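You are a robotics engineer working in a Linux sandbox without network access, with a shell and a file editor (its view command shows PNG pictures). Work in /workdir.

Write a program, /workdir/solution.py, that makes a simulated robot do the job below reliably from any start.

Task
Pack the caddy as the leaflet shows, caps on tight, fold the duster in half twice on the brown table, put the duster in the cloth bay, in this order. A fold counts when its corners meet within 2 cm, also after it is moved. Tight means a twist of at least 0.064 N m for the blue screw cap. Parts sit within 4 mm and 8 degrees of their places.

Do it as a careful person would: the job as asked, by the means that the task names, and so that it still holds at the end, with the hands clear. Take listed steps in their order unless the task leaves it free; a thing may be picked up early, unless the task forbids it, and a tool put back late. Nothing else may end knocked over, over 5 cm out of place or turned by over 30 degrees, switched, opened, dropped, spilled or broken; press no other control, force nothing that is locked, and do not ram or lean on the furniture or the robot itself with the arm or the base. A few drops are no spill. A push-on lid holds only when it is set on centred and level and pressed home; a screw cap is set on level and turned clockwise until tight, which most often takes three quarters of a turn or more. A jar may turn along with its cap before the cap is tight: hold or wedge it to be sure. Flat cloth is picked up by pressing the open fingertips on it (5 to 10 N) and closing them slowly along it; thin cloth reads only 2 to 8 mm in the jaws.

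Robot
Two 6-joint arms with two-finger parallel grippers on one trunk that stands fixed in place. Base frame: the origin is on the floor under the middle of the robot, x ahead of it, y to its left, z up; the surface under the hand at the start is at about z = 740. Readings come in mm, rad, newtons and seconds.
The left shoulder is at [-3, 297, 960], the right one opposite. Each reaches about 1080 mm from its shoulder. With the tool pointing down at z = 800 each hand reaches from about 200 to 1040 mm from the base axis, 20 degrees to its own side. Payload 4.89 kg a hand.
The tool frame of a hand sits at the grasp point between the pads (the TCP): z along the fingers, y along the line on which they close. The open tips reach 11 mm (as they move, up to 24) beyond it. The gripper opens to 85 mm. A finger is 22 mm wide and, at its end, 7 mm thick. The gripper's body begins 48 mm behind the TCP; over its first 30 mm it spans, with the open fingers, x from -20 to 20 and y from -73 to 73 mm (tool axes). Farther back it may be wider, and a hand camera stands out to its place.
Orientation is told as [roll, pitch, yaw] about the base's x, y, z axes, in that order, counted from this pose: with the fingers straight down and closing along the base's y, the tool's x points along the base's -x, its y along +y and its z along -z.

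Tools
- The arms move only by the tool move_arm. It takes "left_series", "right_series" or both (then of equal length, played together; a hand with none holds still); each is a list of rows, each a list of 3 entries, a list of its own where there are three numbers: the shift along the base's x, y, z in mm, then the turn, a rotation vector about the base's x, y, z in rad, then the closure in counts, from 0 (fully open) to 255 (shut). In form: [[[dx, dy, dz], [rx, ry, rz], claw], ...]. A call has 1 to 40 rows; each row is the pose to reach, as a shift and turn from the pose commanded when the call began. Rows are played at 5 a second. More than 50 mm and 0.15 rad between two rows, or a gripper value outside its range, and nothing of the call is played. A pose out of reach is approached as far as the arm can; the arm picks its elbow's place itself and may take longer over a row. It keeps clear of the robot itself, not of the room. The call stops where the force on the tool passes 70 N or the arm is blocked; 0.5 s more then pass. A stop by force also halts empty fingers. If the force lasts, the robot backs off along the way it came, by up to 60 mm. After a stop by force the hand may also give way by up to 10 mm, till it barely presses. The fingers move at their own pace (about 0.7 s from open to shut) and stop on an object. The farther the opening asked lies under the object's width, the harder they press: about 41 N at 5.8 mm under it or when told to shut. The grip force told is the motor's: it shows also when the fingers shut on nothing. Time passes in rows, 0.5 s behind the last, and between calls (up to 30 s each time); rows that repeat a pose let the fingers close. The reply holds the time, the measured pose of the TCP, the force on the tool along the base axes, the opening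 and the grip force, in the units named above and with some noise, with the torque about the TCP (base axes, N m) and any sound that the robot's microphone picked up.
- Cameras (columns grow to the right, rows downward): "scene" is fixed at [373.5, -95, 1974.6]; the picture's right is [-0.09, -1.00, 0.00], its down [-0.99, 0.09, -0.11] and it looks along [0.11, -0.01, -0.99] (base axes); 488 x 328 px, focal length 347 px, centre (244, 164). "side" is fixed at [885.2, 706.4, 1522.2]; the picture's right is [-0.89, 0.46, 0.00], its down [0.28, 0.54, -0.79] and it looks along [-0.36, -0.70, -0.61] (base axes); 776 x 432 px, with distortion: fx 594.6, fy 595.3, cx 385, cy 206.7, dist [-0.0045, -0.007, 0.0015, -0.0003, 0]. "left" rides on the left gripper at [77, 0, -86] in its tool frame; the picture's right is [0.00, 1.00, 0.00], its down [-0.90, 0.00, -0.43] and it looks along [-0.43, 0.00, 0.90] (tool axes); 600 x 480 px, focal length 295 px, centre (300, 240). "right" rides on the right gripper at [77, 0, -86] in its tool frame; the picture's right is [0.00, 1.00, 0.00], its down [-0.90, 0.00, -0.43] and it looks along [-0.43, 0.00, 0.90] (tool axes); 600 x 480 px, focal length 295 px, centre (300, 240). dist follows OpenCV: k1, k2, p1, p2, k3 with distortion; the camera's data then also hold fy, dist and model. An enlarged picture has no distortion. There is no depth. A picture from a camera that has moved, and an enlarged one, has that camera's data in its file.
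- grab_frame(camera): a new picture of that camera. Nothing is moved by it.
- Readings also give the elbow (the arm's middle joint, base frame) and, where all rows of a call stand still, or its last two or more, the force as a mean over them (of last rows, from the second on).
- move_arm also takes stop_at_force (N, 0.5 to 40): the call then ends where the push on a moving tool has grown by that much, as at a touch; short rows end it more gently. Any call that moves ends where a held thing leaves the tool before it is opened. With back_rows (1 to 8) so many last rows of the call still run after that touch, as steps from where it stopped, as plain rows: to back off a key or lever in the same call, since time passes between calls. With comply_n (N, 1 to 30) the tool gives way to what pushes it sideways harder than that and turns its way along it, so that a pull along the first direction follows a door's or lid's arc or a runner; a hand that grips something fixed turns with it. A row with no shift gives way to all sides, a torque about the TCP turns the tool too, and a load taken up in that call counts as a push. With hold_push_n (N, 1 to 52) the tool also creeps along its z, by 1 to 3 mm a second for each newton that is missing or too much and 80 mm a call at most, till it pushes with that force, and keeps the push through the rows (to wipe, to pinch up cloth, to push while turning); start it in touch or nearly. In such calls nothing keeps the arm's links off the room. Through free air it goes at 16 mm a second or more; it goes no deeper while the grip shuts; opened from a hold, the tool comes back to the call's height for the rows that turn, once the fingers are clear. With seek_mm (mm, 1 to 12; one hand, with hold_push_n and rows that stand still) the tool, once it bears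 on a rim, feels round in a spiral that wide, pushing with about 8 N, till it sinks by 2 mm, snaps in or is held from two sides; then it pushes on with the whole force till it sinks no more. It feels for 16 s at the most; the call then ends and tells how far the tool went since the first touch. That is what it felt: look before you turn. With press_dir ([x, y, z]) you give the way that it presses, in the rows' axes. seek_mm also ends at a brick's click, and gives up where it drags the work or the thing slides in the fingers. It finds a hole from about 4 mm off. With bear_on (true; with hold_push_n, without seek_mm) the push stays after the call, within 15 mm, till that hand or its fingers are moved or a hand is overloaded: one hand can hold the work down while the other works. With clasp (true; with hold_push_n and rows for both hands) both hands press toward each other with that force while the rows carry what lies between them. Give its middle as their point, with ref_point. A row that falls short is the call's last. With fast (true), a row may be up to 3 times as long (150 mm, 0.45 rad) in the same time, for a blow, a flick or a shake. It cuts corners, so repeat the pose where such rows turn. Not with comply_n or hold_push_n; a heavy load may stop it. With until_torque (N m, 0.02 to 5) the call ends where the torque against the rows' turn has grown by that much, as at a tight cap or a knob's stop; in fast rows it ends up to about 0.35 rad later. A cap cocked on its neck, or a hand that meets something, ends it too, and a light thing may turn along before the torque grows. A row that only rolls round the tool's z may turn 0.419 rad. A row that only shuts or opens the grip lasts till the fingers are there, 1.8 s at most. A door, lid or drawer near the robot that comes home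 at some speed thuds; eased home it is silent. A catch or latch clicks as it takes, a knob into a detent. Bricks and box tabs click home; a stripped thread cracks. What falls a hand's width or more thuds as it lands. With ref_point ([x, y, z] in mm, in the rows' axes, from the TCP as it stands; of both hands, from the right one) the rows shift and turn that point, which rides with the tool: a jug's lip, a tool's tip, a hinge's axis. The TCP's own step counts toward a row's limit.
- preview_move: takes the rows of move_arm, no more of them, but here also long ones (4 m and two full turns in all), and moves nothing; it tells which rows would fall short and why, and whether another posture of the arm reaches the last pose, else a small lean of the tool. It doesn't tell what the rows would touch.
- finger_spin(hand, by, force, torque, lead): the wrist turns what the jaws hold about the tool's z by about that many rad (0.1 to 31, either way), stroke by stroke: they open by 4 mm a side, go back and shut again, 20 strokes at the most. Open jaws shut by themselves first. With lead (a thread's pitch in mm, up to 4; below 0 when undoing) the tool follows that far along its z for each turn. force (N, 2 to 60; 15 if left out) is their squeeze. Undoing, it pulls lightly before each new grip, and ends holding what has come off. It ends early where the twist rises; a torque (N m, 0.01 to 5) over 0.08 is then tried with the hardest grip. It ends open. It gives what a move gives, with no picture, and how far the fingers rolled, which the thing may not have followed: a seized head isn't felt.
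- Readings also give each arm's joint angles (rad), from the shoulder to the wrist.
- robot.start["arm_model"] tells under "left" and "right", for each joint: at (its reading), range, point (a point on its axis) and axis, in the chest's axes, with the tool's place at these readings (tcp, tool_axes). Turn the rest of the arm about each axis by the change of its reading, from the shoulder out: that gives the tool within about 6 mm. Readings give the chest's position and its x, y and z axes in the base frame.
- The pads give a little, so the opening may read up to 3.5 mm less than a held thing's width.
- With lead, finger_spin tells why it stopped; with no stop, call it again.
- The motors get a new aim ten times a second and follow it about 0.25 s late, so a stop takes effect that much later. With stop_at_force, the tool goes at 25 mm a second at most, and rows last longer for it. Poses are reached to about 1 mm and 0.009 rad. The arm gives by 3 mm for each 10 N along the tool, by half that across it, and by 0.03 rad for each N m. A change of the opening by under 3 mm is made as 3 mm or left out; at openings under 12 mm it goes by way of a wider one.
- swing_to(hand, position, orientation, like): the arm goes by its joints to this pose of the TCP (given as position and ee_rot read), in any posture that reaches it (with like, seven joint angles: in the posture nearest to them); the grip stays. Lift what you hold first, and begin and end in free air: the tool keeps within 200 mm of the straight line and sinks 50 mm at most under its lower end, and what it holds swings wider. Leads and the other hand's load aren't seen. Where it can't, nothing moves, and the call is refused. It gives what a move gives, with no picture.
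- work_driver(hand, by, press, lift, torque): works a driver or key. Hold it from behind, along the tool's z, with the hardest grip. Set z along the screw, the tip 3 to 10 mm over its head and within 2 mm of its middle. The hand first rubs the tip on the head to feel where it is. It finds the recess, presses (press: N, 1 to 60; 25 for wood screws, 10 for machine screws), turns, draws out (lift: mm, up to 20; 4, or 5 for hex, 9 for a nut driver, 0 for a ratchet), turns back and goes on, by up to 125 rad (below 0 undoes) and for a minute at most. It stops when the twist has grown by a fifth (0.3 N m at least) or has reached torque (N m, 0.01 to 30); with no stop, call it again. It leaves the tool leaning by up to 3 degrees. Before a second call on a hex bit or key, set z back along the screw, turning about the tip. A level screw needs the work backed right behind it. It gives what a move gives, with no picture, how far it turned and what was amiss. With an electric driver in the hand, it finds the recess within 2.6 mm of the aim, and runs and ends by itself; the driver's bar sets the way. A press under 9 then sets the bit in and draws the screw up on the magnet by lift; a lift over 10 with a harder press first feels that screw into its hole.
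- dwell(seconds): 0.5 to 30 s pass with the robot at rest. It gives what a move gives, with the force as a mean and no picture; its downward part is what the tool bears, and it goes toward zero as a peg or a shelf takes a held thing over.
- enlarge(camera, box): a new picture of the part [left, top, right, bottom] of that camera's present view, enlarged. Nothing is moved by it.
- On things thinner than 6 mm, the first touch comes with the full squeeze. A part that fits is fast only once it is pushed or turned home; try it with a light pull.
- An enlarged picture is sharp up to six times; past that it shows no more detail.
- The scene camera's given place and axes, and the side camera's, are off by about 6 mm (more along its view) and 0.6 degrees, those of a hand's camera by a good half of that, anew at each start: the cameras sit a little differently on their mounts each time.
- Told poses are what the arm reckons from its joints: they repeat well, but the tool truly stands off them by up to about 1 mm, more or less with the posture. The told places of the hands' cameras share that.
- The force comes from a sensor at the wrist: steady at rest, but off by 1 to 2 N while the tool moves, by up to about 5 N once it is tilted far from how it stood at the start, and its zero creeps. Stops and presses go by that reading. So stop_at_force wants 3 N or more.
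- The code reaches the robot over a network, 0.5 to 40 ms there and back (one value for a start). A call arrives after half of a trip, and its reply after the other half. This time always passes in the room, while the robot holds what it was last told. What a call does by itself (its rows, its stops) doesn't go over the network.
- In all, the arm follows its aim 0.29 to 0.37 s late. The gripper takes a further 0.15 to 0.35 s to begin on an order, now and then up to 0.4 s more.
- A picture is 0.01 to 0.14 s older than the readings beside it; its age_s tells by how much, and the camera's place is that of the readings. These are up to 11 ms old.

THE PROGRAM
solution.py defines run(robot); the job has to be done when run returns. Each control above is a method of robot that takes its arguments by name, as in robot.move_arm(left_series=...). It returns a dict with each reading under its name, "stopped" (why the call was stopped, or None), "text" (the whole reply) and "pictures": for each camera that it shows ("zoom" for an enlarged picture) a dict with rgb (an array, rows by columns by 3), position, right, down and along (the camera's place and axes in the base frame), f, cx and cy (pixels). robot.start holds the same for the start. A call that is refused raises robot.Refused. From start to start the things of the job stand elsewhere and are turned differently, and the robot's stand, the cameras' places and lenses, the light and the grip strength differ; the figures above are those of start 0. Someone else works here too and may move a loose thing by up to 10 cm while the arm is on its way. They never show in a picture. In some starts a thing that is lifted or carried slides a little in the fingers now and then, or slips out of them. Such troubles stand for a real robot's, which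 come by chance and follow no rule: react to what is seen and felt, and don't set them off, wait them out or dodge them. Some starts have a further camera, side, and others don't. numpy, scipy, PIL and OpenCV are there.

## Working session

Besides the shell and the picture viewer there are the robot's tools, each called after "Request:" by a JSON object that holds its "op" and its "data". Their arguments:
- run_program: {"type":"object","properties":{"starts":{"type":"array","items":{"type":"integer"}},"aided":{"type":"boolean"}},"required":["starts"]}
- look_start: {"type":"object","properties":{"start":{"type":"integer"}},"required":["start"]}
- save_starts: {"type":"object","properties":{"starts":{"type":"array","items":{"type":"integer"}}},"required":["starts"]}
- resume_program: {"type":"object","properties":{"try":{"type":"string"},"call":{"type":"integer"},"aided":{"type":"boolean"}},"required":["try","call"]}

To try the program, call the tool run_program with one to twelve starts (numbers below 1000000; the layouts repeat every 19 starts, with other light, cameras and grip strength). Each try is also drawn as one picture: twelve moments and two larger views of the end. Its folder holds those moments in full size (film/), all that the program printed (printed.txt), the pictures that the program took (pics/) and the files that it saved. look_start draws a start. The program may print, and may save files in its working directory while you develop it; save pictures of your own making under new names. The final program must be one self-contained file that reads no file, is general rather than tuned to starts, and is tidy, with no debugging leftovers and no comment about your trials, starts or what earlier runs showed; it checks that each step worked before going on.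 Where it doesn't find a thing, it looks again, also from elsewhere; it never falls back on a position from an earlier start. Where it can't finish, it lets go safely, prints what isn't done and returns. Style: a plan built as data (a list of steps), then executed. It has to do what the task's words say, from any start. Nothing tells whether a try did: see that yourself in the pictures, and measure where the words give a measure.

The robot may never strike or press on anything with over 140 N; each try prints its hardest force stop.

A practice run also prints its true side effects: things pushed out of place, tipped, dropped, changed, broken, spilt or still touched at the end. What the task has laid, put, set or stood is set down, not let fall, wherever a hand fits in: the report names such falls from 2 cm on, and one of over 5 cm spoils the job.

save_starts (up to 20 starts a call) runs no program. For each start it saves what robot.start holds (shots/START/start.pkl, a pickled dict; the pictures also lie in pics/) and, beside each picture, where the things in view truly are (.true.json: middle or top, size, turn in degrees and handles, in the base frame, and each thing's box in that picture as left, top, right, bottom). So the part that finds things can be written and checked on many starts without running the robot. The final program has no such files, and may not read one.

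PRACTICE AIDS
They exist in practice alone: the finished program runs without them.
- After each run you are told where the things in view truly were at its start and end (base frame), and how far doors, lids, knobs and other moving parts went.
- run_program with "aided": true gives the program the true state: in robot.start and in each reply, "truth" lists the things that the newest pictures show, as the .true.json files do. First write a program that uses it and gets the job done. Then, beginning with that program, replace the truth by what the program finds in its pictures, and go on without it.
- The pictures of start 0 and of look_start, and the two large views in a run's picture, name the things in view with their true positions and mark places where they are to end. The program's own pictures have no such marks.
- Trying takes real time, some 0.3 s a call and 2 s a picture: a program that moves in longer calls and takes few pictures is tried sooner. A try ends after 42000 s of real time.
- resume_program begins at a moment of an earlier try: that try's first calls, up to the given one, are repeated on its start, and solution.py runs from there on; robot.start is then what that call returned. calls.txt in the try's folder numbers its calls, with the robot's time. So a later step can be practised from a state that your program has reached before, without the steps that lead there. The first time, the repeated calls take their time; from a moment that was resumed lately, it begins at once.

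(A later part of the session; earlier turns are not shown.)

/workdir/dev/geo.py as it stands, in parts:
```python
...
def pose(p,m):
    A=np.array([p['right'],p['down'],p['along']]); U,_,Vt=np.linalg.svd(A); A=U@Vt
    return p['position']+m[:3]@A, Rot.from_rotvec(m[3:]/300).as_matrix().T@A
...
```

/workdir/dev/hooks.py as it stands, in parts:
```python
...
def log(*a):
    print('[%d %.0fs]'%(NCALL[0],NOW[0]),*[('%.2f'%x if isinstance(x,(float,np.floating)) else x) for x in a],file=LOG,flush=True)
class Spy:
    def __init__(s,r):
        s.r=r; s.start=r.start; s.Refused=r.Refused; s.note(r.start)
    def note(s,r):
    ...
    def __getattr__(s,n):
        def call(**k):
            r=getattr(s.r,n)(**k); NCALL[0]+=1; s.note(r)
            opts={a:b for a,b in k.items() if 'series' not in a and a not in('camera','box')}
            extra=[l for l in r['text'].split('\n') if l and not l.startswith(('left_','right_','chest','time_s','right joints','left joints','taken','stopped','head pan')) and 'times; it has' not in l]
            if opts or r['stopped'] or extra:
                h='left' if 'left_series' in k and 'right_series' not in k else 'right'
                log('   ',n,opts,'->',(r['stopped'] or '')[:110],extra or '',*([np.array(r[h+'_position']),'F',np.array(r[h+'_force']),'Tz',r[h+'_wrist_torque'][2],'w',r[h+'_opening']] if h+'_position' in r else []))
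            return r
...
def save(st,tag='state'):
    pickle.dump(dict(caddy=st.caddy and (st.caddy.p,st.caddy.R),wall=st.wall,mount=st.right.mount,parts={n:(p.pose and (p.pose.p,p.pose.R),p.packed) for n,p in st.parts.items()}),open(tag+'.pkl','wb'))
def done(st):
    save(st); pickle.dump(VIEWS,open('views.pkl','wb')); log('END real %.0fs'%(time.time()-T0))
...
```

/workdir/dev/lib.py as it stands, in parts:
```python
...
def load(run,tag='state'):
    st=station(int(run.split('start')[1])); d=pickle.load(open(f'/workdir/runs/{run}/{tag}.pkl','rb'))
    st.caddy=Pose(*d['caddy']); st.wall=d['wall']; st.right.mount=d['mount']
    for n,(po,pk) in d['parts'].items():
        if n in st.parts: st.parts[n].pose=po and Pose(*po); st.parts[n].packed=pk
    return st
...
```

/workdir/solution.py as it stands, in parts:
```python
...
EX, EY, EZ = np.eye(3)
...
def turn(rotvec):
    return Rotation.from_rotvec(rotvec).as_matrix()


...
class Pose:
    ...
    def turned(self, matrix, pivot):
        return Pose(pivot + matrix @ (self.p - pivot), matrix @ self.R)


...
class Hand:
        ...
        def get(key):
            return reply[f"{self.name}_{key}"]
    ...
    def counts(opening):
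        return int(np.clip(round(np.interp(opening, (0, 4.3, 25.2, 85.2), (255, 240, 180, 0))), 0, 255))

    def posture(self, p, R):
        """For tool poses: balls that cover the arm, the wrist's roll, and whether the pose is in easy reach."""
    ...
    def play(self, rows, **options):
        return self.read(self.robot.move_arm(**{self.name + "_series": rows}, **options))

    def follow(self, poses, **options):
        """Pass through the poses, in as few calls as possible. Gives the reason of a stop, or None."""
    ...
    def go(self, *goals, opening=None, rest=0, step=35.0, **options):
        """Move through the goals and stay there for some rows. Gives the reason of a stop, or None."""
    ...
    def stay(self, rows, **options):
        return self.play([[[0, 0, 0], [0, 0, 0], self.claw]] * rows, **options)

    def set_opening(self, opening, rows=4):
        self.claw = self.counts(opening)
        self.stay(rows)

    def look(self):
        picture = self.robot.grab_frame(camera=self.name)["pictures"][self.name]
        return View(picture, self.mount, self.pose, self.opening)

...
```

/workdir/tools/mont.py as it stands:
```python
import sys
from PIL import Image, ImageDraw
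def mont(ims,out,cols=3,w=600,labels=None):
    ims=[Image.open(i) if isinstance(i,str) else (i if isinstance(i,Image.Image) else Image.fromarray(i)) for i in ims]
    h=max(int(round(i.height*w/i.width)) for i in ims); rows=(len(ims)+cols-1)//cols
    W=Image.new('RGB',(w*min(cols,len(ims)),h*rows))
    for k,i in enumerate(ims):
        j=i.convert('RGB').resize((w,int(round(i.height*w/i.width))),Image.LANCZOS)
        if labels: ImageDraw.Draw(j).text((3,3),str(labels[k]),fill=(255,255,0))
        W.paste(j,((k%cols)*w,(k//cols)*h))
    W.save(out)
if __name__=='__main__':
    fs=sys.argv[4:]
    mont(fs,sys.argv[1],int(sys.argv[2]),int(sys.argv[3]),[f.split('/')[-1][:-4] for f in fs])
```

Request:
{"op": "run_program", "data": {"starts": [0], "aided": true}}

```text
start 0: the program ran to its end; ended at 556 s after 224 calls; force stops 0; side effects: none; picture: runs/009_start0/film.png
truly, at the start (base frame, mm): dropper bottle middle [524.0, -175.0, 785.0], turned 159.0 degrees; red spray can middle [521.0, -246.0, 793.0], turned -53.0 degrees; dust blower middle [550.0, -386.0, 796.0], turned -77.0 degrees; polish jar middle [549.0, -483.0, 764.0], turned -93.0 degrees; swab tube middle [526.0, -563.0, 778.0], turned -131.0 degrees; soft dusting brush middle [442.0, -434.0, 759.0], turned -2.0 degrees; stiff flux brush middle [478.0, -435.0, 759.0], turned -2.0 degrees; blue screw cap middle [465.0, -153.0, 750.0], turned -114.0 degrees; red snap cap middle [433.0, -266.0, 755.0], turned -157.0 degrees; green push cap middle [587.0, -145.0, 748.0], turned 104.0 degrees; duster middle [630.0, 72.0, 741.0], its own corners [[440.0, 213.0, 742.0], [489.0, -107.0, 741.0], [809.0, -63.0, 741.0], [760.0, 256.0, 741.0]], 100% lying open; brown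 table top [744.0, -170.0, 740.0], turned -90.0 degrees; cloth bay top [709.0, -283.0, 746.0], turned -90.0 degrees; brush rest middle [461.0, -420.0, 749.0], turned -92.0 degrees; teal caddy middle [709.0, -360.0, 766.0], turned -90.0 degrees; label middle [652.0, 375.0, 815.0], turned -90.0 degrees
truly, at the end (base frame, mm): dropper bottle middle [641.0, -429.0, 791.0], turned 81.0 degrees; red spray can middle [640.0, -501.0, 799.0], turned -53.0 degrees; dust blower middle [709.0, -429.0, 802.0], turned -87.0 degrees; polish jar middle [709.0, -500.0, 770.0], turned -93.0 degrees; swab tube middle [778.0, -500.0, 784.0], turned -128.0 degrees; soft dusting brush middle [779.0, -409.0, 816.0], turned -51.0 degrees; stiff flux brush middle [779.0, -452.0, 816.0], turned -4.0 degrees; blue screw cap middle [641.0, -429.0, 831.0], turned -68.0 degrees; red snap cap middle [640.0, -501.0, 844.0], turned -153.0 degrees; green push cap middle [778.0, -500.0, 820.0], turned 115.0 degrees; duster middle [630.0, 72.0, 741.0], its own corners [[440.0, 213.0, 742.0], [489.0, -107.0, 741.0], [809.0, -63.0, 741.0], [760.0, 256.0, 741.0]], 100% lying open; brown table top [744.0, -170.0, 740.0], turned -90.0 degrees; cloth bay top [709.0, -283.0, 746.0], turned -90.0 degrees; teal caddy middle [709.0, -360.0, 766.0], turned -90.0 degrees; cleaning kit leaflet middle [967.0, -317.0, 873.0], turned -92.0 degrees; wire reel middle [504.0, 395.0, 750.0], turned -90.0 degrees
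truly, parts that move: mailer right inner wall turns from 90 (shut) to 0 (open) degrees: 0 at the start, 0 to 0 on the way, 0 at the end
```

```bash
cd /workdir; sed -i 's/the force on the tool changed by as much as was asked; the commanded pose now/TOUCH/; s/ ax \[0\. 0\. 1\.\]//g' runs/009_start0/log.txt; grep -v "fit_held\|take .*->\|move_arm {'stop_at" runs/009_start0/log.txt | cut -c1-250 | sed -n '3,4p;15,125p'
```

```text
[24 63s] caddy [ 707.92 -360.25  739.69] yaw 0.42 wall -257.00 mount [ 4.47  1.19 -3.39  0.32  1.26  0.12] true bay [709.0, -283.0, 746.0]
[24 63s]    spray can [ 520.36 -247.16  792.69] err [-0.64 -1.16 -0.31]
[24 63s] ===== stand the swab tube in its pocket
[28 89s]    refine swab tube score 0.21 err (array([0.  , 0.62, 0.19]), 0)
[30 93s]    creep False [ 525.7 -554.6  800.3]
[33 96s]    held swab tube w 31.60 tool P([ 525.9 -555.7  799.6] ax [-0.   -0.48 -0.88]) hold P([-23.03   0.    55.71] ax [ 0.48 -0.   -0.88]) err (array([ 0.11,  0.62, -0.81]), 0)
[35 101s]    hold swab tube P([ 777.31 -499.82  780.24] ax [-0.  0.  1.]) err (array([ 0.31,  1.22, -0.26]), 0)
[35 101s]    caddy [ 708.42 -359.54  739.69]
[37 106s]    creep True [ 776.8 -492.4  805.6]
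[37 106s] lower_into -> True  
[40 110s] confirm swab tube -> None true [777.0, -500.0, 784.0] t0 
[40 110s] ===== stand the polish jar in its pocket
[43 114s]    refine polish jar score 0.50 err (array([-0.12, -0.29, -0.31]), 0)
[45 117s]    creep False [ 547.9 -479.4  787.4]
[48 121s]    held polish jar w 50.90 tool P([ 546.6 -479.5  788.6] ax [ 0.12 -0.31 -0.94]) hold P([-12.36   0.    47.52] ax [ 0.34 -0.01 -0.94]) err (array([ 0.48,  0.56, -0.31]), 0)
[50 124s]    hold polish jar P([ 709.56 -499.39  779.62] ax [-0.  0.  1.]) err (array([-0.45,  0.64, -0.38]), 0)
[50 124s]    caddy [ 708.13 -359.27  739.69]
[52 129s]    creep True [ 707.1 -495.6  794.6]
[52 129s] lower_into -> True  
[55 132s] confirm polish jar -> None true [709.0, -500.0, 770.0] t0 
[55 132s] ===== stand the dust blower in its pocket
[58 138s]    refine dust blower score 0.68 err (array([-0.26, -0.52, -0.31]), 0)
[60 144s]    creep False [ 552.5 -384.2  795.9]
[63 147s]    held dust blower w 46.40 tool P([ 552.7 -383.6  797.6] ax [-0.26 -0.22 -0.94]) hold P([-15.8    0.    55.86] ax [ 0.34 -0.01 -0.94]) err (array([-0.23,  0.45, -0.31]), 0)
[65 151s]    hold dust blower P([ 708.5  -427.44  776.02] ax [0.02 0.01 1.  ]) err (array([ 0.39,  1.08, -2.99]), 0)
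[65 151s]    caddy [ 709.29 -359.75  739.69]
[67 156s]    creep True [ 711.9 -426.3  803.7]
[67 156s] lower_into -> True  
[70 160s] confirm dust blower -> None true [709.0, -429.0, 802.0] t0 
[70 160s] ===== stand the spray can in its pocket
[73 167s]    refine spray can score 0.75 err (array([ 0.08, -1.04, -0.31]), 0)
[75 172s]    creep False [ 518.5 -243.5  815.6]
[78 175s]    held spray can w 44.90 tool P([ 518.4 -243.5  815.7] ax [ 0.22 -0.26 -0.94]) hold P([21.68  0.   72.98] ax [-0.34  0.01 -0.94]) err (array([ 0.63, -0.58, -0.3 ]), 0)
[80 180s]    hold spray can P([ 642.25 -500.75  779.28] ax [-0.    0.01  1.  ]) err (array([ 1.01, -0.31, -0.72]), 0)
[80 180s]    caddy [ 707.8  -360.38  739.69]
[82 185s]    creep True [ 637.4 -497.2  821.6]
[82 185s] lower_into -> True  
[85 189s] confirm spray can -> None true [640.0, -500.0, 799.0] t0 
[85 189s] ===== stand the dropper bottle in its pocket
[88 194s]    refine dropper bottle score 0.70 err (array([-0.71, -0.57, -0.56]), 0)
[90 198s]    creep False [ 523.1 -175.4  799.3]
[93 201s]    held dropper bottle w 36.40 tool P([ 523.1 -175.3  799.6] ax [-0.   -0.01 -1.  ]) hold P([-0.03  0.   59.91] ax [-0.   -0.01 -1.  ]) err (array([-0.96, -0.79, -0.56]), 0)
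[95 206s]    hold dropper bottle P([ 640.35 -428.47  779.03] ax [ 0.03 -0.04  1.  ]) err (array([ 0.84, -1.16, -1.28]), 0)
[95 206s]    caddy [ 708.06 -359.95  739.69]
[97 211s]    creep True [ 638.6 -426.   806.5]
[97 211s] lower_into -> True  
[100 215s] confirm dropper bottle -> None true [641.0, -429.0, 791.0] t0 
[100 215s] ===== press the green cap on the swab tube
[103 220s]    refine green cap score 0.77 err (array([-0.2 , -0.65, -0.31]), 0)
[105 223s]    creep False [ 582.6 -140.2  767.7]
[108 226s]    held green cap w 34.40 tool P([ 582.2 -141.   767.6] ax [ 0.22 -0.27 -0.94]) hold P([ 3.56  0.   28.44] ax [-0.35 -0.   -0.94]) err (array([ 0.29, -0.08, -0.3 ]), 0)
[110 233s]    hold green cap P([ 776.91 -498.91  834.67] ax [-0.   -0.01  1.  ]) err (array([-0.1 ,  0.04, -0.33]), 0)
[112 238s]    creep True [ 773.  -495.1  840.8]
[113 239s]     move_arm {'hold_push_n': 10, 'press_dir': [-0.0, -0.0, -1.0]} ->   [ 773.4 -495.2  840.7] F [-1.5  2.6  9.5] Tz -0.02 w 34.00
[114 241s]     move_arm {'hold_push_n': 20, 'press_dir': [-0.0, -0.0, -1.0]} ->   [ 773.5 -495.2  840.4] F [-1.1  2.  18.9] Tz -0.01 w 34.00
[115 243s]     move_arm {'hold_push_n': 30, 'press_dir': [-0.0, -0.0, -1.0]} ->  ['heard: snap'] [ 774.1 -495.2  833. ] F [-2.6  0.5 23.3] Tz 0.01 w 33.60
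[116 245s]     move_arm {'hold_push_n': 45, 'press_dir': [-0.0, -0.0, -1.0]} ->   [ 774.7 -495.5  811.9] F [-1.3  0.3 23.4] Tz 0.01 w 32.90
[119 250s] confirm green cap -> None true [778.0, -500.0, 820.0] t0 
[119 250s] ===== press the red cap on the spray can
[122 260s]    refine red cap score 0.94 err (array([ 0.35, -0.05,  0.19]), 0)
[124 263s]    creep False [ 435.9 -262.1  770. ]
[127 267s]    held red cap w 41.50 tool P([ 436.7 -263.2  769.3] ax [-0.22 -0.27 -0.94]) hold P([-6.17  0.   29.28] ax [ 0.35 -0.   -0.94]) err (array([ 0.03,  0.38, -0.8 ]), 0)
[129 272s]    hold red cap P([ 642.61 -499.13  862.77] ax [-0.06 -0.07  1.  ]) err (array([ 0.67,  1.73, -0.8 ]), 0)
[131 279s]    creep True [ 643.4 -495.9  863.4]
[132 281s]     move_arm {'hold_push_n': 10, 'press_dir': [-0.0, -0.0, -1.0]} ->   [ 643.9 -495.2  858.8] F [3.2 3.7 8.4] Tz 0.00 w 44.40
[133 282s]     move_arm {'hold_push_n': 20, 'press_dir': [-0.0, -0.0, -1.0]} ->  ['heard: snap'] [ 643.9 -495.4  856.5] F [-0.2  2.3 19.1] Tz -0.04 w 44.40
[134 284s]     move_arm {'hold_push_n': 30, 'press_dir': [-0.0, -0.0, -1.0]} ->   [ 644.  -495.4  856.3] F [-0.9  1.7 29.7] Tz -0.05 w 44.40
[135 286s]     move_arm {'hold_push_n': 45, 'press_dir': [-0.0, -0.0, -1.0]} ->   [ 644.1 -495.6  836.9] F [-1.   2.7 27.9] Tz 0.05 w 43.60
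[138 290s] confirm red cap -> None true [640.0, -501.0, 844.0] t0 
[138 290s] ===== screw the blue cap on the dropper bottle
[141 296s]    refine blue cap score 0.90 err (array([ 0.09, -1.05,  0.19]), 0)
[143 299s]    creep False [ 465.6 -153.9  766.8]
[146 302s]    held blue cap w 24.00 tool P([ 464.4 -153.7  766.2] ax [ 0. -0. -1.]) hold P([-0.61  0.   26.51] ax [-0. -0. -1.]) err (array([ 0.12,  0.12, -0.81]), 0)
[148 308s]    hold blue cap P([ 640.56 -428.8   846.83] ax [0.01 0.   1.  ]) err (array([ 0.64,  0.23, -0.67]), 0)
[150 313s]    creep True [ 639.1 -428.2  851. ]
[151 343s]     finger_spin {'hand': 'right', 'by': 6.0, 'force': 25, 'torque': 0.12, 'lead': 2.5} ->  ['fingers rolled: 6.004', 'strokes: 4'] [ 638.1 -428.7  850.6] F [-0.1  0.5 -0.2] Tz -0.01 w 36.00
[152 363s]     finger_spin {'hand': 'right', 'by': 6.0, 'force': 25, 'torque': 0.12, 'lead': 2.5} ->  ['fingers rolled: 6.004', 'strokes: 3'] [ 640.3 -428.4  849.6] F [-0.1  0.  -0.3] Tz -0.01 w 36.00
[153 392s]     finger_spin {'hand': 'right', 'by': 6.0, 'force': 25, 'torque': 0.12, 'lead': 2.5} ->  ['fingers rolled: 6.004', 'strokes: 3'] [ 639.4 -427.6  849.1] F [-0.3  0.3 -0.1] Tz 0.01 w 36.00
[156 396s] confirm blue cap -> None true [641.0, -429.0, 831.0] t0 
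[156 396s] ===== stand the black brush in the right socket
[160 410s]    refine black brush score 0.70 err (array([-0.13,  0.97, -0.31]), 90)
[162 412s]    creep False [ 478.8 -418.3  777.9]
[165 416s]    held black brush w 13.90 tool P([ 477.7 -419.2  778. ] ax [-0. -0. -1.]) hold P([-55.22   0.    19.2 ] ax [1. 0. 0.]) err (array([-0.81,  0.99, -0.31]), 90)
[167 421s]    hold black brush P([ 766.6  -224.67  772.17] ax [-0.71 -0.71 -0.02]) err (array([ 0.22,  1.72, -2.  ]), 90)
[169 424s]    creep True [ 726.1 -263.8  772.4]
[175 440s]    refine black brush score 0.62 err (array([-0.58, -0.28, -1.31]), 90)
[177 442s]    creep False [ 701.6 -288.4  772.3]
[180 445s]    held black brush w 13.70 tool P([ 702.7 -287.4  772.5] ax [ 0.49  0.51 -0.71]) hold P([47.44  0.   75.4 ] ax [-0.71 -0.   -0.71]) err (array([-1.65,  0.79, -1.31]), 90)
[183 456s]    hold black brush P([ 783.27 -455.27  806.18] ax [-0.05  0.01  1.  ]) err (array([ 0.64, -1.26,  0.08]), 0)
[183 456s]    caddy [ 706.96 -360.54  739.69]
[185 459s]    creep True [ 759.5 -443.2  881. ]
[186 476s]     move_arm {'hold_push_n': 12, 'seek_mm': 4, 'press_dir': [-0.0, -0.0, -1.0]} ->  ['the right tool went since the first touch: [1.5, 0.6, -3.0]'] [ 760.9 -442.7  877.8] F [-1.8  1.1  9.9] Tz -0.02 w 13.70
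[186 476s] lower_into -> False  
[189 479s]    hold black brush P([ 771.25 -448.81  811.54] ax [ 0.08 -0.03  1.  ]) err (array([-0.29, -0.69,  0.3 ]), 4)
[189 479s]    caddy [ 706.76 -360.75  739.69]
[191 487s]    creep True [ 758.8 -444.   830.7]
[191 487s] lower_into -> True  
[194 492s] confirm black brush -> None true [779.0, -452.0, 816.0] t0 
[194 492s] ===== stand the blue brush in the left socket
[197 501s]    refine blue brush score 0.82 err (array([-0.58,  0.94, -0.31]), 90)
[199 504s]    creep False [ 440.8 -418.5  777.7]
[202 507s]    held blue brush w 13.90 tool P([ 442.1 -417.8  777.9] ax [-0.   -0.01 -1.  ]) hold P([-54.9    0.    18.71] ax [ 1.   -0.    0.01]) err (array([-0.26,  0.93, -0.31]), 90)
[204 512s]    hold blue brush P([ 764.01 -225.95  773.12] ax [-0.7  -0.71 -0.01]) err (array([ 0.07,  1.01, -0.5 ]), 90)
[206 516s]    creep True [ 724.6 -263.4  773.1]
[212 530s]    refine blue brush score 0.67 err (array([-0.52, -0.07, -2.31]), 89)
[214 533s]    creep False [ 699.1 -286.3  772.5]
[217 536s]    held blue brush w 13.70 tool P([ 698.3 -286.4  772.7] ax [ 0.49  0.5  -0.71]) hold P([48.51  0.   76.13] ax [-0.71 -0.01 -0.7 ]) err (array([-1.32,  0.72, -2.3 ]), 89)
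[219 544s]    hold blue brush P([ 776.91 -408.49  805.87] ax [ 0.01 -0.02  1.  ]) err (array([-0.61, -2.04, -0.15]), 1)
[219 544s]    caddy [ 707.83 -360.76  739.69]
[221 552s]    creep True [ 771.9 -387.2  835.5]
[221 552s] lower_into -> True  
[224 556s] confirm blue brush -> None true [779.0, -409.0, 816.0] t0 
[224 556s] caddy [ 707.83 -360.76  739.69] yaw 0.66 wall -257.00 mount [ 4.47  1.19 -3.39  0.32  1.26  0.12] true bay [709.0, -283.0, 746.0]
```

View /workdir/runs/009_start0/film.png

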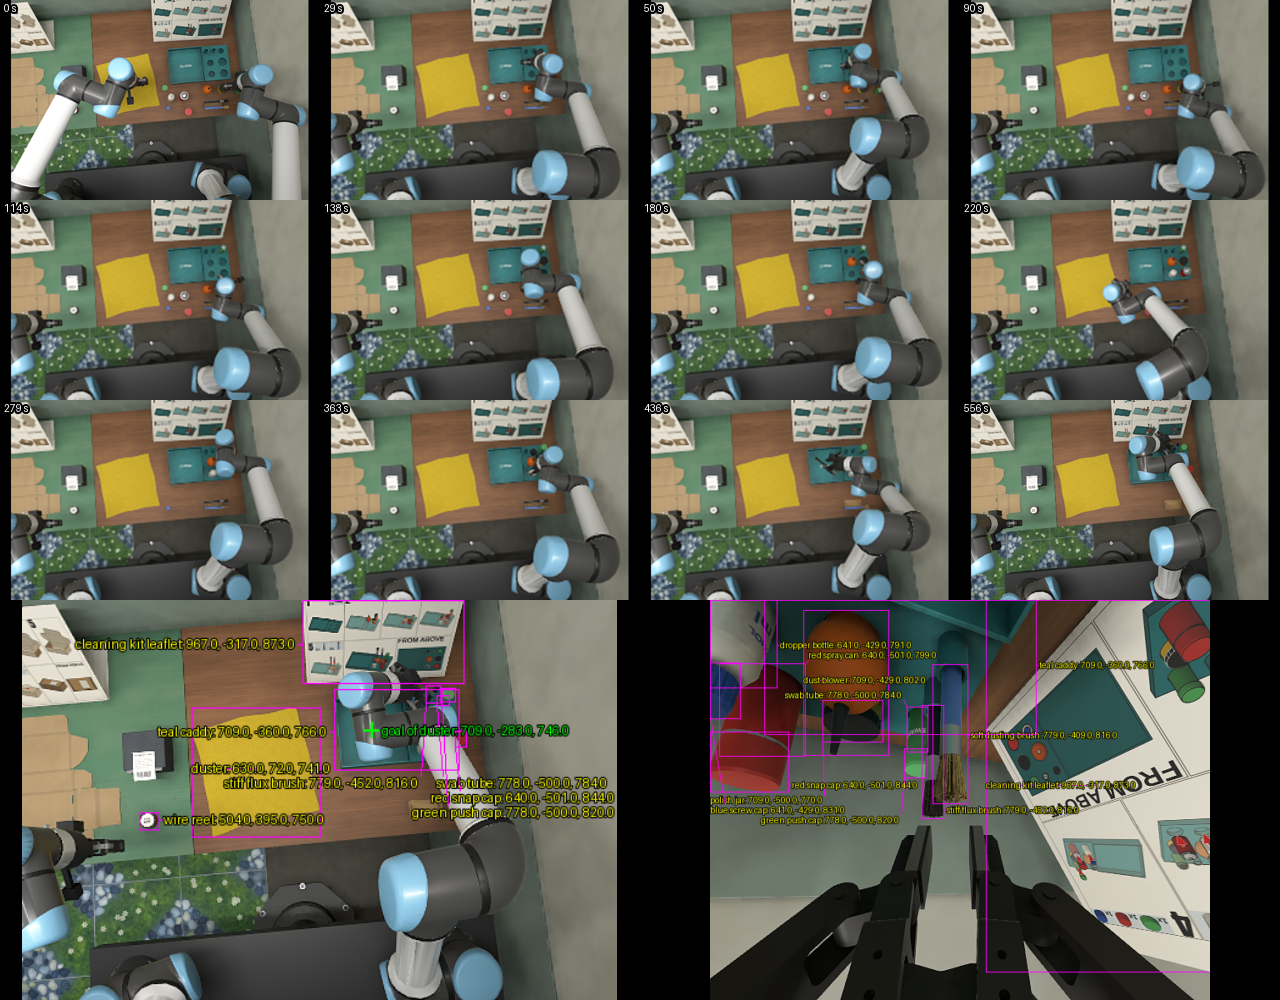

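```bash
cd /workdir; cat > dev/resume.py <<'E'
def restore(robot,run,tag,cls=None):
    s=int(run.split('start')[1]); spy=Spy(robot); first=pickle.load(open(f'/workdir/shots/{s%19}/start.pkl','rb')) if s<19 else pickle.load(open(f'/workdir/runs/{run}/start.pkl','rb'))
    if 'right_position' not in robot.start: now=robot.dwell(seconds=0.5)
    else: now=robot.start
    spy.start={**first,**{k:v for k,v in now.items() if k!='pictures'}}
    st=(cls or Packer)(spy); d=pickle.load(open(f'/workdir/runs/{run}/{tag}.pkl','rb'))
    st.caddy=Pose(*d['caddy']); st.wall=d['wall']; st.right.mount=d['mount']; st.front=d.get('front',-316); st.far_end=d.get('far_end',622)
    for n,(po,pk) in d['parts'].items(): st.parts[n].pose=po and Pose(*po); st.parts[n].packed=pk
    return st
E
sed -i "s/wall=st.wall,mount/wall=st.wall,front=st.front,far_end=st.far_end,mount/" dev/hooks.py
sed -i "s/s.r=r; s.start=r.start;/pickle.dump(r.start,open('start.pkl','wb')); s.r=r; s.start=r.start;/" dev/hooks.py
sed -i "s/(r\['stopped'\] or '')\[:110\]/(r['stopped'] or '').replace('the force on the tool changed by as much as was asked; the commanded pose now','TOUCH')[:110]/" dev/hooks.py
cat > dev/e6.py <<'E'
def run(robot):
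    st=restore(robot,'009_start0','state_138'); h=st.right; h.claw=h.counts(16.5)
    def show(t):
        h.look(); b=TRUE.get('dropper bottle',{}); c=TRUE.get('blue screw cap',{})
        log(t,'pos',h.pose.p,'roll',h.reply['right_joint angles'][-1],'F',h.force,'T',h.torque,'bottle',b.get('centre'),b.get('yaw'),b.get('tilt'),'cap',c.get('centre'),c.get('yaw'),c.get('tilt'))
    show('start')
    for stroke in range(3):
        h.set_opening(32); 
        roll=h.posture(h.pose.p[None],h.pose.R[None])[1][0]
        h.go(h.pose.turned(turn(EZ*2.4),h.pose.p)) if stroke else None
        h.set_opening(16.5,5); show('gripped')
        for k in range(4):
            h.play([[[0,0,0],[0,0,-0.1*i],h.claw] for i in range(1,7)],hold_push_n=(6,15,20)[stroke],until_torque=0.12); show('turn')
    done(st)
E
cat src/[1-9]*.py dev/hooks.py dev/resume.py dev/e6.py > solution.py; ls runs/009_start0/*.pkl; sed -n 148,154p runs/009_start0/calls.txt | cut -c1-200
```

```text
runs/009_start0/state.pkl
runs/009_start0/state_024.pkl
runs/009_start0/state_040.pkl
runs/009_start0/state_055.pkl
runs/009_start0/state_070.pkl
runs/009_start0/state_085.pkl
runs/009_start0/state_100.pkl
runs/009_start0/state_119.pkl
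runs/009_start0/state_138.pkl
runs/009_start0/state_156.pkl
runs/009_start0/state_194.pkl
runs/009_start0/state_224.pkl
runs/009_start0/views.pkl
148 308.2 s enlarge
149 309.8 s move_arm
150 312.8 s move_arm
151 342.7 s finger_spin
152 362.9 s finger_spin
153 392.1 s finger_spin
154 393.9 s move_arm
```

Request:
{"op": "resume_program", "data": {"try": "009_start0", "call": 150, "aided": true}}

```text
start 0: the program ran to its end; ended at 359 s after 36 calls; force stops 0; side effects: kit bottle is still touched; kit bottle cap is still touched; picture: runs/010_start0/film.png
truly, at the start (base frame, mm): dropper bottle middle [524.0, -175.0, 785.0], turned 159.0 degrees; red spray can middle [521.0, -246.0, 793.0], turned -53.0 degrees; dust blower middle [550.0, -386.0, 796.0], turned -77.0 degrees; polish jar middle [549.0, -483.0, 764.0], turned -93.0 degrees; swab tube middle [526.0, -563.0, 778.0], turned -131.0 degrees; soft dusting brush middle [442.0, -434.0, 759.0], turned -2.0 degrees; stiff flux brush middle [478.0, -435.0, 759.0], turned -2.0 degrees; blue screw cap middle [465.0, -153.0, 750.0], turned -114.0 degrees; red snap cap middle [433.0, -266.0, 755.0], turned -157.0 degrees; green push cap middle [587.0, -145.0, 748.0], turned 104.0 degrees; duster middle [630.0, 72.0, 741.0], its own corners [[440.0, 213.0, 742.0], [489.0, -107.0, 741.0], [809.0, -63.0, 741.0], [760.0, 256.0, 741.0]], 100% lying open; brown table top [744.0, -170.0, 740.0], turned -90.0 degrees; cloth bay top [709.0, -283.0, 746.0], turned -90.0 degrees; brush rest middle [461.0, -420.0, 749.0], turned -92.0 degrees; teal caddy middle [709.0, -360.0, 766.0], turned -90.0 degrees; label middle [652.0, 375.0, 815.0], turned -90.0 degrees
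truly, at the end (base frame, mm): dropper bottle middle [642.0, -428.0, 791.0], turned 162.0 degrees; red spray can middle [640.0, -501.0, 799.0], turned -53.0 degrees; dust blower middle [709.0, -429.0, 802.0], turned -87.0 degrees; polish jar middle [709.0, -500.0, 770.0], turned -93.0 degrees; swab tube middle [778.0, -501.0, 784.0], turned -128.0 degrees; soft dusting brush middle [442.0, -434.0, 759.0], turned -2.0 degrees; stiff flux brush middle [478.0, -435.0, 759.0], turned -2.0 degrees; blue screw cap middle [642.0, -428.0, 834.0], turned -48.0 degrees; red snap cap middle [640.0, -501.0, 844.0], turned -153.0 degrees; green push cap middle [778.0, -501.0, 820.0], turned 115.0 degrees; duster middle [630.0, 72.0, 741.0], its own corners [[440.0, 213.0, 742.0], [489.0, -107.0, 741.0], [809.0, -63.0, 741.0], [760.0, 256.0, 741.0]], 100% lying open; brown table top [744.0, -170.0, 740.0], turned -90.0 degrees; cloth bay top [709.0, -283.0, 746.0], turned -90.0 degrees; teal caddy middle [709.0, -360.0, 766.0], turned -90.0 degrees; brush rest middle [461.0, -420.0, 749.0], turned -92.0 degrees; wire reel middle [504.0, 395.0, 750.0], turned -90.0 degrees
truly, parts that move: mailer right inner wall turns from 90 (shut) to 0 (open) degrees: 0 at the start, 0 to 0 on the way, 0 at the end
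```

```bash
cd /workdir; grep -v "^\[[0-9]* [0-9]*s\]     move_arm.*->   \[" runs/010_start0/log.txt | cut -c1-250
```

```text
[1 313s] start pos [ 639.1 -428.   851. ] roll -0.08 F [0.3 0.2 0.4] T [0.01 0.04 0.01] bottle [640.0, -429.0, 791.0] 164.00 0 cap [640.0, -429.0, 836.0] -115.00 0
[4 317s] gripped pos [ 639.1 -428.   851.1] roll -0.08 F [ 0.2 -0.1 -0.2] T [0.   0.04 0.02] bottle [640.0, -429.0, 791.0] 164.00 0 cap [640.0, -429.0, 836.0] -115.00 0
[6 319s] turn pos [ 639.2 -428.1  850.8] roll 0.53 F [0.1 1.8 6.7] T [0.05 0.   0.01] bottle [640.0, -429.0, 791.0] 163.00 0 cap [640.0, -429.0, 835.0] -149.00 0
[8 320s] turn pos [ 639.4 -428.3  850.6] roll 1.12 F [1.2 2.  5.8] T [-0.01  0.01  0.  ] bottle [640.0, -429.0, 791.0] 162.00 0 cap [640.0, -430.0, 835.0] 177.00 0
[10 322s] turn pos [ 639.6 -428.4  850.6] roll 1.73 F [2.3 1.  6.6] T [-0.06 -0.07  0.03] bottle [640.0, -429.0, 791.0] 161.00 0 cap [640.0, -429.0, 835.0] 142.00 0
[12 324s] turn pos [ 639.5 -428.3  850.3] roll 2.33 F [2.1 0.3 4. ] T [-0.01  0.    0.  ] bottle [640.0, -429.0, 791.0] 161.00 1 cap [640.0, -429.0, 835.0] 108.00 1
[16 336s] gripped pos [ 639.  -428.3  848.2] roll -0.08 F [-0.2 -0.2 -0.2] T [ 0.02 -0.02  0.01] bottle [641.0, -429.0, 791.0] 161.00 0 cap [641.0, -429.0, 835.0] 108.00 0
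[18 338s] turn pos [ 639.8 -428.1  847.8] roll 0.53 F [-1.7  1.9 14.7] T [-0.17  0.08  0.01] bottle [641.0, -429.0, 791.0] 161.00 0 cap [641.0, -430.0, 834.0] 73.00 0
[20 340s] turn pos [ 640.2 -428.   847.6] roll 1.13 F [-0.5  1.5 14.7] T [0.02 0.17 0.01] bottle [641.0, -430.0, 791.0] 160.00 0 cap [641.0, -430.0, 834.0] 39.00 0
[22 342s] turn pos [ 640.6 -428.   847.3] roll 1.73 F [ 0.8  1.6 14.2] T [-0.09  0.03  0.  ] bottle [641.0, -430.0, 791.0] 160.00 0 cap [641.0, -430.0, 834.0] 4.00 0
[24 343s] turn pos [ 640.7 -428.8  847.1] roll 2.33 F [ 2.5  1.5 17.6] T [-0.05 -0.02  0.02] bottle [641.0, -430.0, 791.0] 160.00 1 cap [640.0, -430.0, 834.0] -30.00 1
[28 355s] gripped pos [ 639.1 -428.   840.5] roll -0.07 F [-0.1  0.7  2.8] T [-0.13  0.02 -0.01] bottle [641.0, -429.0, 791.0] 159.00 0 cap [641.0, -429.0, 834.0] -31.00 0
[29 356s]     move_arm {'hold_push_n': 20, 'until_torque': 0.12} -> stopped in row 3 (right hand): the torque grew by the amount asked; the commanded pose is now the measured one  [ 639.8 -428.1  840.7] F [-0.1  0.3  1. ] Tz -0.01 w 24.80
[30 356s] turn pos [ 639.8 -428.1  840.7] roll 0.02 F [-0.1  0.3  1. ] T [ 0.02 -0.01 -0.01] bottle [642.0, -429.0, 791.0] 157.00 0 cap [642.0, -429.0, 834.0] -36.00 0
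[31 357s]     move_arm {'hold_push_n': 20, 'until_torque': 0.12} -> stopped in row 3 (right hand): the torque grew by the amount asked; the commanded pose is now the measured one  [ 640.  -428.   840.7] F [-1.   1.   2.8] Tz 0.00 w 24.80
[32 357s] turn pos [ 640.  -428.   840.7] roll 0.07 F [-1.   1.   2.8] T [-0.11  0.1   0.  ] bottle [642.0, -429.0, 791.0] 159.00 0 cap [642.0, -429.0, 834.0] -38.00 0
[33 358s]     move_arm {'hold_push_n': 20, 'until_torque': 0.12} -> stopped in row 3 (right hand): the torque grew by the amount asked; the commanded pose is now the measured one  [ 640.2 -427.6  840.6] F [-1.4 -0.1  1.5] Tz -0.03 w 24.80
[34 358s] turn pos [ 640.2 -427.6  840.6] roll 0.15 F [-1.4 -0.1  1.5] T [-0.02 -0.01 -0.03] bottle [642.0, -429.0, 791.0] 160.00 0 cap [642.0, -429.0, 834.0] -43.00 0
[35 359s]     move_arm {'hold_push_n': 20, 'until_torque': 0.12} -> stopped in row 3 (right hand): the torque grew by the amount asked; the commanded pose is now the measured one  [ 640.4 -427.1  840.4] F [-0.5  0.6  1. ] Tz 0.00 w 24.80
[36 359s] turn pos [ 640.4 -427.1  840.4] roll 0.23 F [-0.5  0.6  1. ] T [-0.14  0.09  0.  ] bottle [642.0, -428.0, 791.0] 162.00 0 cap [642.0, -428.0, 834.0] -48.00 0
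[36 359s] END real 656s
```

```bash
cd /workdir; cat > dev/e6.py <<'E'
def run(robot):
    st=restore(robot,'009_start0','state_138'); h=st.right; h.claw=h.counts(16.5)
    def show(t):
        h.look(); b=TRUE.get('dropper bottle',{}); c=TRUE.get('blue screw cap',{})
        log(t,'pos',h.pose.p,'roll',h.reply['right_joint angles'][-1],'F',h.force,'T',h.torque,'bottle',b.get('centre'),b.get('yaw'),b.get('tilt'),'cap',c.get('centre'),c.get('yaw'),c.get('tilt'))
    axis=np.array([639.8,-428.3,0])
    def spin(total,step,**o):
        n=int(abs(total)/step); return h.follow([h.pose.turned(turn(EZ*total*i/n),axis) for i in range(1,n+1)],**o)
    for stroke in range(4):
        for k in range(2 if stroke else 1):
            s=spin(-2.5,0.12,hold_push_n=18,until_torque=0.1); show('turn')
            if s: break
        if s: break
        h.stay(4,hold_push_n=1); z=h.pose.p[2]; show('eased')
        h.set_opening(33); spin(5,0.14); h.set_opening(16.5,5); show('gripped')
    for f in (10,18,18,22):
        h.stay(4,hold_push_n=f); show('push')
        h.play([[[0,0,0],[0,0,-0.02*min(i,5)],h.claw] for i in range(1,6)],hold_push_n=f); show('small turn')
        h.play([[[0,0,0],[0,0,-0.02*min(i,5)],h.claw] for i in range(1,10)],hold_push_n=f); show('small turn, wait')
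    done(st)
E
cat src/[1-9]*.py dev/hooks.py dev/resume.py dev/e6.py > solution.py
```

```text
(no output)
```

Request:
{"op": "resume_program", "data": {"try": "009_start0", "call": 150, "aided": true}}

```text
start 0: the program ran to its end; ended at 385 s after 48 calls; force stops 0; side effects: kit bottle cap is still touched; picture: runs/011_start0/film.png
truly, at the start (base frame, mm): dropper bottle middle [524.0, -175.0, 785.0], turned 159.0 degrees; red spray can middle [521.0, -246.0, 793.0], turned -53.0 degrees; dust blower middle [550.0, -386.0, 796.0], turned -77.0 degrees; polish jar middle [549.0, -483.0, 764.0], turned -93.0 degrees; swab tube middle [526.0, -563.0, 778.0], turned -131.0 degrees; soft dusting brush middle [442.0, -434.0, 759.0], turned -2.0 degrees; stiff flux brush middle [478.0, -435.0, 759.0], turned -2.0 degrees; blue screw cap middle [465.0, -153.0, 750.0], turned -114.0 degrees; red snap cap middle [433.0, -266.0, 755.0], turned -157.0 degrees; green push cap middle [587.0, -145.0, 748.0], turned 104.0 degrees; duster middle [630.0, 72.0, 741.0], its own corners [[440.0, 213.0, 742.0], [489.0, -107.0, 741.0], [809.0, -63.0, 741.0], [760.0, 256.0, 741.0]], 100% lying open; brown table top [744.0, -170.0, 740.0], turned -90.0 degrees; cloth bay top [709.0, -283.0, 746.0], turned -90.0 degrees; brush rest middle [461.0, -420.0, 749.0], turned -92.0 degrees; teal caddy middle [709.0, -360.0, 766.0], turned -90.0 degrees; label middle [652.0, 375.0, 815.0], turned -90.0 degrees
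truly, at the end (base frame, mm): dropper bottle middle [642.0, -430.0, 791.0], turned 128.0 degrees; red spray can middle [641.0, -501.0, 799.0], turned -53.0 degrees; dust blower middle [710.0, -429.0, 802.0], turned -86.0 degrees; polish jar middle [709.0, -501.0, 770.0], turned -93.0 degrees; swab tube middle [778.0, -501.0, 784.0], turned -128.0 degrees; soft dusting brush middle [442.0, -434.0, 759.0], turned -2.0 degrees; stiff flux brush middle [478.0, -435.0, 759.0], turned -2.0 degrees; blue screw cap middle [642.0, -430.0, 831.0], turned -151.0 degrees; red snap cap middle [641.0, -501.0, 844.0], turned -153.0 degrees; green push cap middle [778.0, -501.0, 820.0], turned 115.0 degrees; duster middle [630.0, 72.0, 741.0], its own corners [[440.0, 213.0, 742.0], [489.0, -107.0, 741.0], [809.0, -63.0, 741.0], [760.0, 256.0, 741.0]], 100% lying open; brown table top [744.0, -170.0, 740.0], turned -90.0 degrees; cloth bay top [709.0, -283.0, 746.0], turned -90.0 degrees; teal caddy middle [709.0, -360.0, 766.0], turned -90.0 degrees; brush rest middle [461.0, -420.0, 749.0], turned -92.0 degrees; wire reel middle [504.0, 395.0, 750.0], turned -90.0 degrees
```

```bash
cd /workdir; grep -v "^\[[0-9]* [0-9]*s\]     move_arm.*->   \[" runs/011_start0/log.txt | cut -c1-250
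```

```text
[2 318s] turn pos [ 641.  -428.3  849.6] roll 2.43 F [-3.1  0.9 19. ] T [0.08 0.14 0.02] bottle [641.0, -429.0, 791.0] 163.00 0 cap [642.0, -429.0, 834.0] 101.00 0
[4 319s] eased pos [ 640.  -428.2  849.9] roll 2.44 F [1.2 0.1 0.3] T [-0.03 -0.06  0.01] bottle [641.0, -429.0, 791.0] 163.00 0 cap [641.0, -429.0, 835.0] 101.00 0
[9 331s] gripped pos [ 639.9 -428.3  849.8] roll -2.57 F [ 0.1 -0.2  0.1] T [0.03 0.03 0.  ] bottle [640.0, -429.0, 791.0] 162.00 0 cap [640.0, -429.0, 835.0] 101.00 0
[11 336s] turn pos [ 640.8 -428.6  848.4] roll -0.07 F [-1.9  1.4 17.8] T [-0.08  0.02  0.02] bottle [642.0, -429.0, 791.0] 161.00 0 cap [642.0, -429.0, 834.0] -44.00 0
[13 341s] turn pos [ 640.1 -428.7  847.6] roll 2.43 F [ 2.2  0.7 16.8] T [0.01 0.03 0.02] bottle [641.0, -430.0, 791.0] 159.00 1 cap [640.0, -430.0, 833.0] 173.00 1
[15 342s] eased pos [ 638.8 -428.3  847.9] roll 2.44 F [2.6 0.3 1.5] T [ 0.03 -0.2   0.01] bottle [640.0, -429.0, 791.0] 161.00 1 cap [639.0, -429.0, 833.0] 173.00 1
[20 354s] gripped pos [ 639.  -427.2  847.8] roll -2.57 F [ 0.3  0.1 -0.1] T [-0.02  0.05  0.  ] bottle [641.0, -429.0, 791.0] 161.00 0 cap [641.0, -429.0, 833.0] 172.00 0
[22 359s] turn pos [ 642.  -428.6  846.2] roll -0.07 F [-1.5  1.2 17.3] T [-0.14  0.17  0.03] bottle [641.0, -429.0, 791.0] 160.00 0 cap [642.0, -429.0, 831.0] 29.00 0
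[23 364s]     move_arm {'hold_push_n': 18, 'until_torque': 0.1} -> stopped in row 20 (right hand): the torque grew by the amount asked; the commanded pose is now the measured on  [ 638.9 -429.2  845.5] F [-0.1  0.1  1.1] Tz -0.01 w 24.00
[24 364s] turn pos [ 638.9 -429.2  845.5] roll 2.43 F [-0.1  0.1  1.1] T [ 0.02 -0.01 -0.01] bottle [641.0, -429.0, 791.0] 158.00 0 cap [641.0, -429.0, 831.0] -115.00 0
[26 366s] push pos [ 639.4 -429.1  845.4] roll 2.43 F [-1.3  0.1  9.2] T [ 0.04  0.14 -0.01] bottle [641.0, -429.0, 791.0] 158.00 0 cap [641.0, -429.0, 831.0] -115.00 0
[28 367s] small turn pos [ 639.8 -429.   845.2] roll 2.52 F [-1.1  1.1 11.5] T [-0.02  0.17  0.08] bottle [642.0, -429.0, 791.0] 156.00 0 cap [642.0, -429.0, 831.0] -120.00 0
[30 370s] small turn, wait pos [ 639.7 -428.8  845.2] roll 2.63 F [ 0.4  0.7 11. ] T [0.   0.1  0.01] bottle [642.0, -429.0, 791.0] 153.00 0 cap [642.0, -429.0, 831.0] -126.00 0
[32 371s] push pos [ 639.9 -429.1  845.1] roll 2.63 F [-0.3  2.2 17.4] T [0.13 0.1  0.02] bottle [642.0, -429.0, 791.0] 152.00 0 cap [642.0, -430.0, 830.0] -127.00 0
[34 373s] small turn pos [ 640.2 -428.8  845.1] roll 2.72 F [-1.6  3.3 18.1] T [0.15 0.14 0.14] bottle [642.0, -429.0, 791.0] 147.00 0 cap [642.0, -429.0, 830.0] -132.00 0
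[36 375s] small turn, wait pos [ 640.4 -428.5  845.2] roll 2.82 F [-0.6  2.7 17.4] T [0.05 0.03 0.04] bottle [642.0, -429.0, 791.0] 141.00 0 cap [642.0, -429.0, 830.0] -138.00 0
[38 377s] push pos [ 640.3 -428.6  845.2] roll 2.83 F [-0.4  2.7 17.5] T [0.04 0.04 0.02] bottle [642.0, -429.0, 791.0] 141.00 0 cap [642.0, -429.0, 830.0] -138.00 0
[40 379s] small turn pos [ 640.4 -428.1  845.2] roll 2.92 F [-1.   3.5 19.6] T [0.12 0.03 0.11] bottle [642.0, -429.0, 791.0] 136.00 0 cap [642.0, -429.0, 830.0] -143.00 0
[42 381s] small turn, wait pos [ 640.5 -428.1  845.2] roll 3.02 F [-0.7  5.  17.5] T [ 0.09 -0.04  0.03] bottle [643.0, -429.0, 791.0] 130.00 0 cap [643.0, -429.0, 830.0] -149.00 0
[44 383s] push pos [ 640.5 -428.4  845.1] roll 3.02 F [-1.7  5.3 22. ] T [ 0.12 -0.01  0.02] bottle [642.0, -429.0, 791.0] 130.00 0 cap [643.0, -429.0, 830.0] -149.00 0
[45 384s]     move_arm {'hold_push_n': 22} ->  ['right hand out of reach, approached as far as the arm can: row 3 (row 3: joint 6 at its end (1 is at the shoulder); short by 0.0 mm and 0.017 rad)'] [ 640.1 -428.8  845.2] F [ 0.1  6.  22.4] Tz 0.09 w 
[46 384s] small turn pos [ 640.1 -428.8  845.2] roll 3.06 F [ 0.1  6.  22.4] T [0.15 0.14 0.09] bottle [642.0, -429.0, 791.0] 128.00 1 cap [642.0, -430.0, 830.0] -151.00 1
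[47 385s]     move_arm {'hold_push_n': 22} ->  ['right hand out of reach, approached as far as the arm can: row 1 (row 1: joint 6 at its end (1 is at the shoulder); short by 0.0 mm and 0.017 rad)'] [ 639.8 -429.6  845.3] F [ 0.1  7.5 21.6] Tz 0.05 w 
[48 385s] small turn, wait pos [ 639.8 -429.6  845.3] roll 3.06 F [ 0.1  7.5 21.6] T [0.28 0.01 0.05] bottle [642.0, -430.0, 791.0] 128.00 1 cap [642.0, -430.0, 831.0] -151.00 1
[48 385s] END real 239s
```

```bash
cd /workdir; grep "fit_held\| held " runs/009_start0/log.txt | sed 's/tool P.*hold P/hold P/' | cut -c1-150; python tools/mont.py view/a.png 4 450 $(ls runs/009_start0/fit_{033,035,063,065,093,095,127,129,180,183,217,219}_[0-9]*.jpg | grep -v 129_106)
```

```text
[33 96s] fit_held -> (P([-23.52  -0.18  55.86] ax [ 0.48 -0.   -0.88]), 0.85)  
[33 96s]    held swab tube w 31.60 hold P([-23.03   0.    55.71] ax [ 0.48 -0.   -0.88]) err (array([ 0.11,  0.62, -0.81]), 0)
[35 101s] fit_held -> (P([-23.24  -0.53  55.85] ax [ 0.47 -0.   -0.88]), 0.76)  
[48 121s] fit_held -> (P([-13.11   0.23  48.73] ax [ 0.32 -0.01 -0.95]), 0.83)  
[48 121s]    held polish jar w 50.90 hold P([-12.36   0.    47.52] ax [ 0.34 -0.01 -0.94]) err (array([ 0.48,  0.56, -0.31]), 0)
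[50 124s] fit_held -> (P([-13.47   0.13  48.77] ax [ 0.32 -0.01 -0.95]), 0.91)  
[63 147s] fit_held -> (P([-18.21  -0.47  58.89] ax [ 0.33 -0.01 -0.94]), 0.68)  
[63 147s]    held dust blower w 46.40 hold P([-15.8    0.    55.86] ax [ 0.34 -0.01 -0.94]) err (array([-0.23,  0.45, -0.31]), 0)
[65 151s] fit_held -> (P([-18.87  -0.5   61.41] ax [ 0.32 -0.01 -0.95]), 0.64)  
[78 175s] fit_held -> (P([21.17 -0.68 73.58] ax [-0.34  0.01 -0.94]), 0.70)  
[78 175s]    held spray can w 44.90 hold P([21.68  0.   72.98] ax [-0.34  0.01 -0.94]) err (array([ 0.63, -0.58, -0.3 ]), 0)
[80 180s] fit_held -> (P([20.97 -0.77 74.23] ax [-0.34  0.01 -0.94]), 0.65)  
[93 201s] fit_held -> (P([-2.5  -0.63 63.17] ax [ 0.01 -0.01 -1.  ]), 0.84)  
[93 201s]    held dropper bottle w 36.40 hold P([-0.03  0.   59.91] ax [-0.   -0.01 -1.  ]) err (array([-0.96, -0.79, -0.56]), 0)
[95 206s] fit_held -> (P([-2.08 -0.36 63.94] ax [-0.03 -0.01 -1.  ]), 0.74)  
[108 226s] fit_held -> (P([ 3.69 -0.32 27.61] ax [-0.34 -0.   -0.94]), 0.98)  
[108 226s]    held green cap w 34.40 hold P([ 3.56  0.   28.44] ax [-0.35 -0.   -0.94]) err (array([ 0.29, -0.08, -0.3 ]), 0)
[110 233s] fit_held -> (P([ 3.7  -0.39 27.31] ax [-0.35 -0.   -0.94]), 0.97)  
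[127 267s] fit_held -> (P([-8.18 -0.8  31.68] ax [ 0.35 -0.   -0.94]), 0.69)  
[127 267s]    held red cap w 41.50 hold P([-6.17  0.   29.28] ax [ 0.35 -0.   -0.94]) err (array([ 0.03,  0.38, -0.8 ]), 0)
[129 272s] fit_held -> (P([-11.25  -1.04  31.42] ax [ 0.44 -0.   -0.9 ]), 0.68)  
[146 302s] fit_held -> (P([-2.02 -0.68 28.11] ax [ 0. -0. -1.]), 0.98)  
[146 302s]    held blue cap w 24.00 hold P([-0.61  0.   26.51] ax [-0. -0. -1.]) err (array([ 0.12,  0.12, -0.81]), 0)
[148 308s] fit_held -> (P([-2.16 -0.56 28.48] ax [ 0. -0. -1.]), 0.98)  
[165 416s] fit_held -> (P([-55.38  -0.5   21.27] ax [ 1.    0.   -0.03]), 0.88)  
[165 416s]    held black brush w 13.90 hold P([-55.22   0.    19.2 ] ax [1. 0. 0.]) err (array([-0.81,  0.99, -0.31]), 90)
[167 421s] fit_held -> (P([-55.97  -0.86  21.38] ax [ 1.    0.   -0.01]), 0.83)  
[180 445s] fit_held -> (P([45.7   0.36 77.86] ax [-0.71 -0.   -0.7 ]), 0.96)  
[180 445s]    held black brush w 13.70 hold P([47.44  0.   75.4 ] ax [-0.71 -0.   -0.71]) err (array([-1.65,  0.79, -1.31]), 90)
[183 456s] fit_held -> (P([42.64 -1.39 82.64] ax [-0.67 -0.   -0.74]), 0.94)  
[189 479s] fit_held -> (P([45.88 -1.09 75.6 ] ax [-0.73 -0.   -0.68]), 0.68)  
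[202 507s] fit_held -> (P([-55.24  -0.15  20.22] ax [ 1.   -0.   -0.01]), 0.87)  
[202 507s]    held blue brush w 13.90 hold P([-54.9    0.    18.71] ax [ 1.   -0.    0.01]) err (array([-0.26,  0.93, -0.31]), 90)
[204 512s] fit_held -> (P([-55.39  -0.39  20.69] ax [ 1.   -0.   -0.01]), 0.81)  
[217 536s] fit_held -> (P([46.57  0.52 77.61] ax [-0.68 -0.01 -0.73]), 0.93)  
[217 536s]    held blue brush w 13.70 hold P([48.51  0.   76.13] ax [-0.71 -0.01 -0.7 ]) err (array([-1.32,  0.72, -2.3 ]), 89)
[219 544s] fit_held -> (P([47.45  0.1  78.73] ax [-0.7  -0.01 -0.72]), 1.00)  
```

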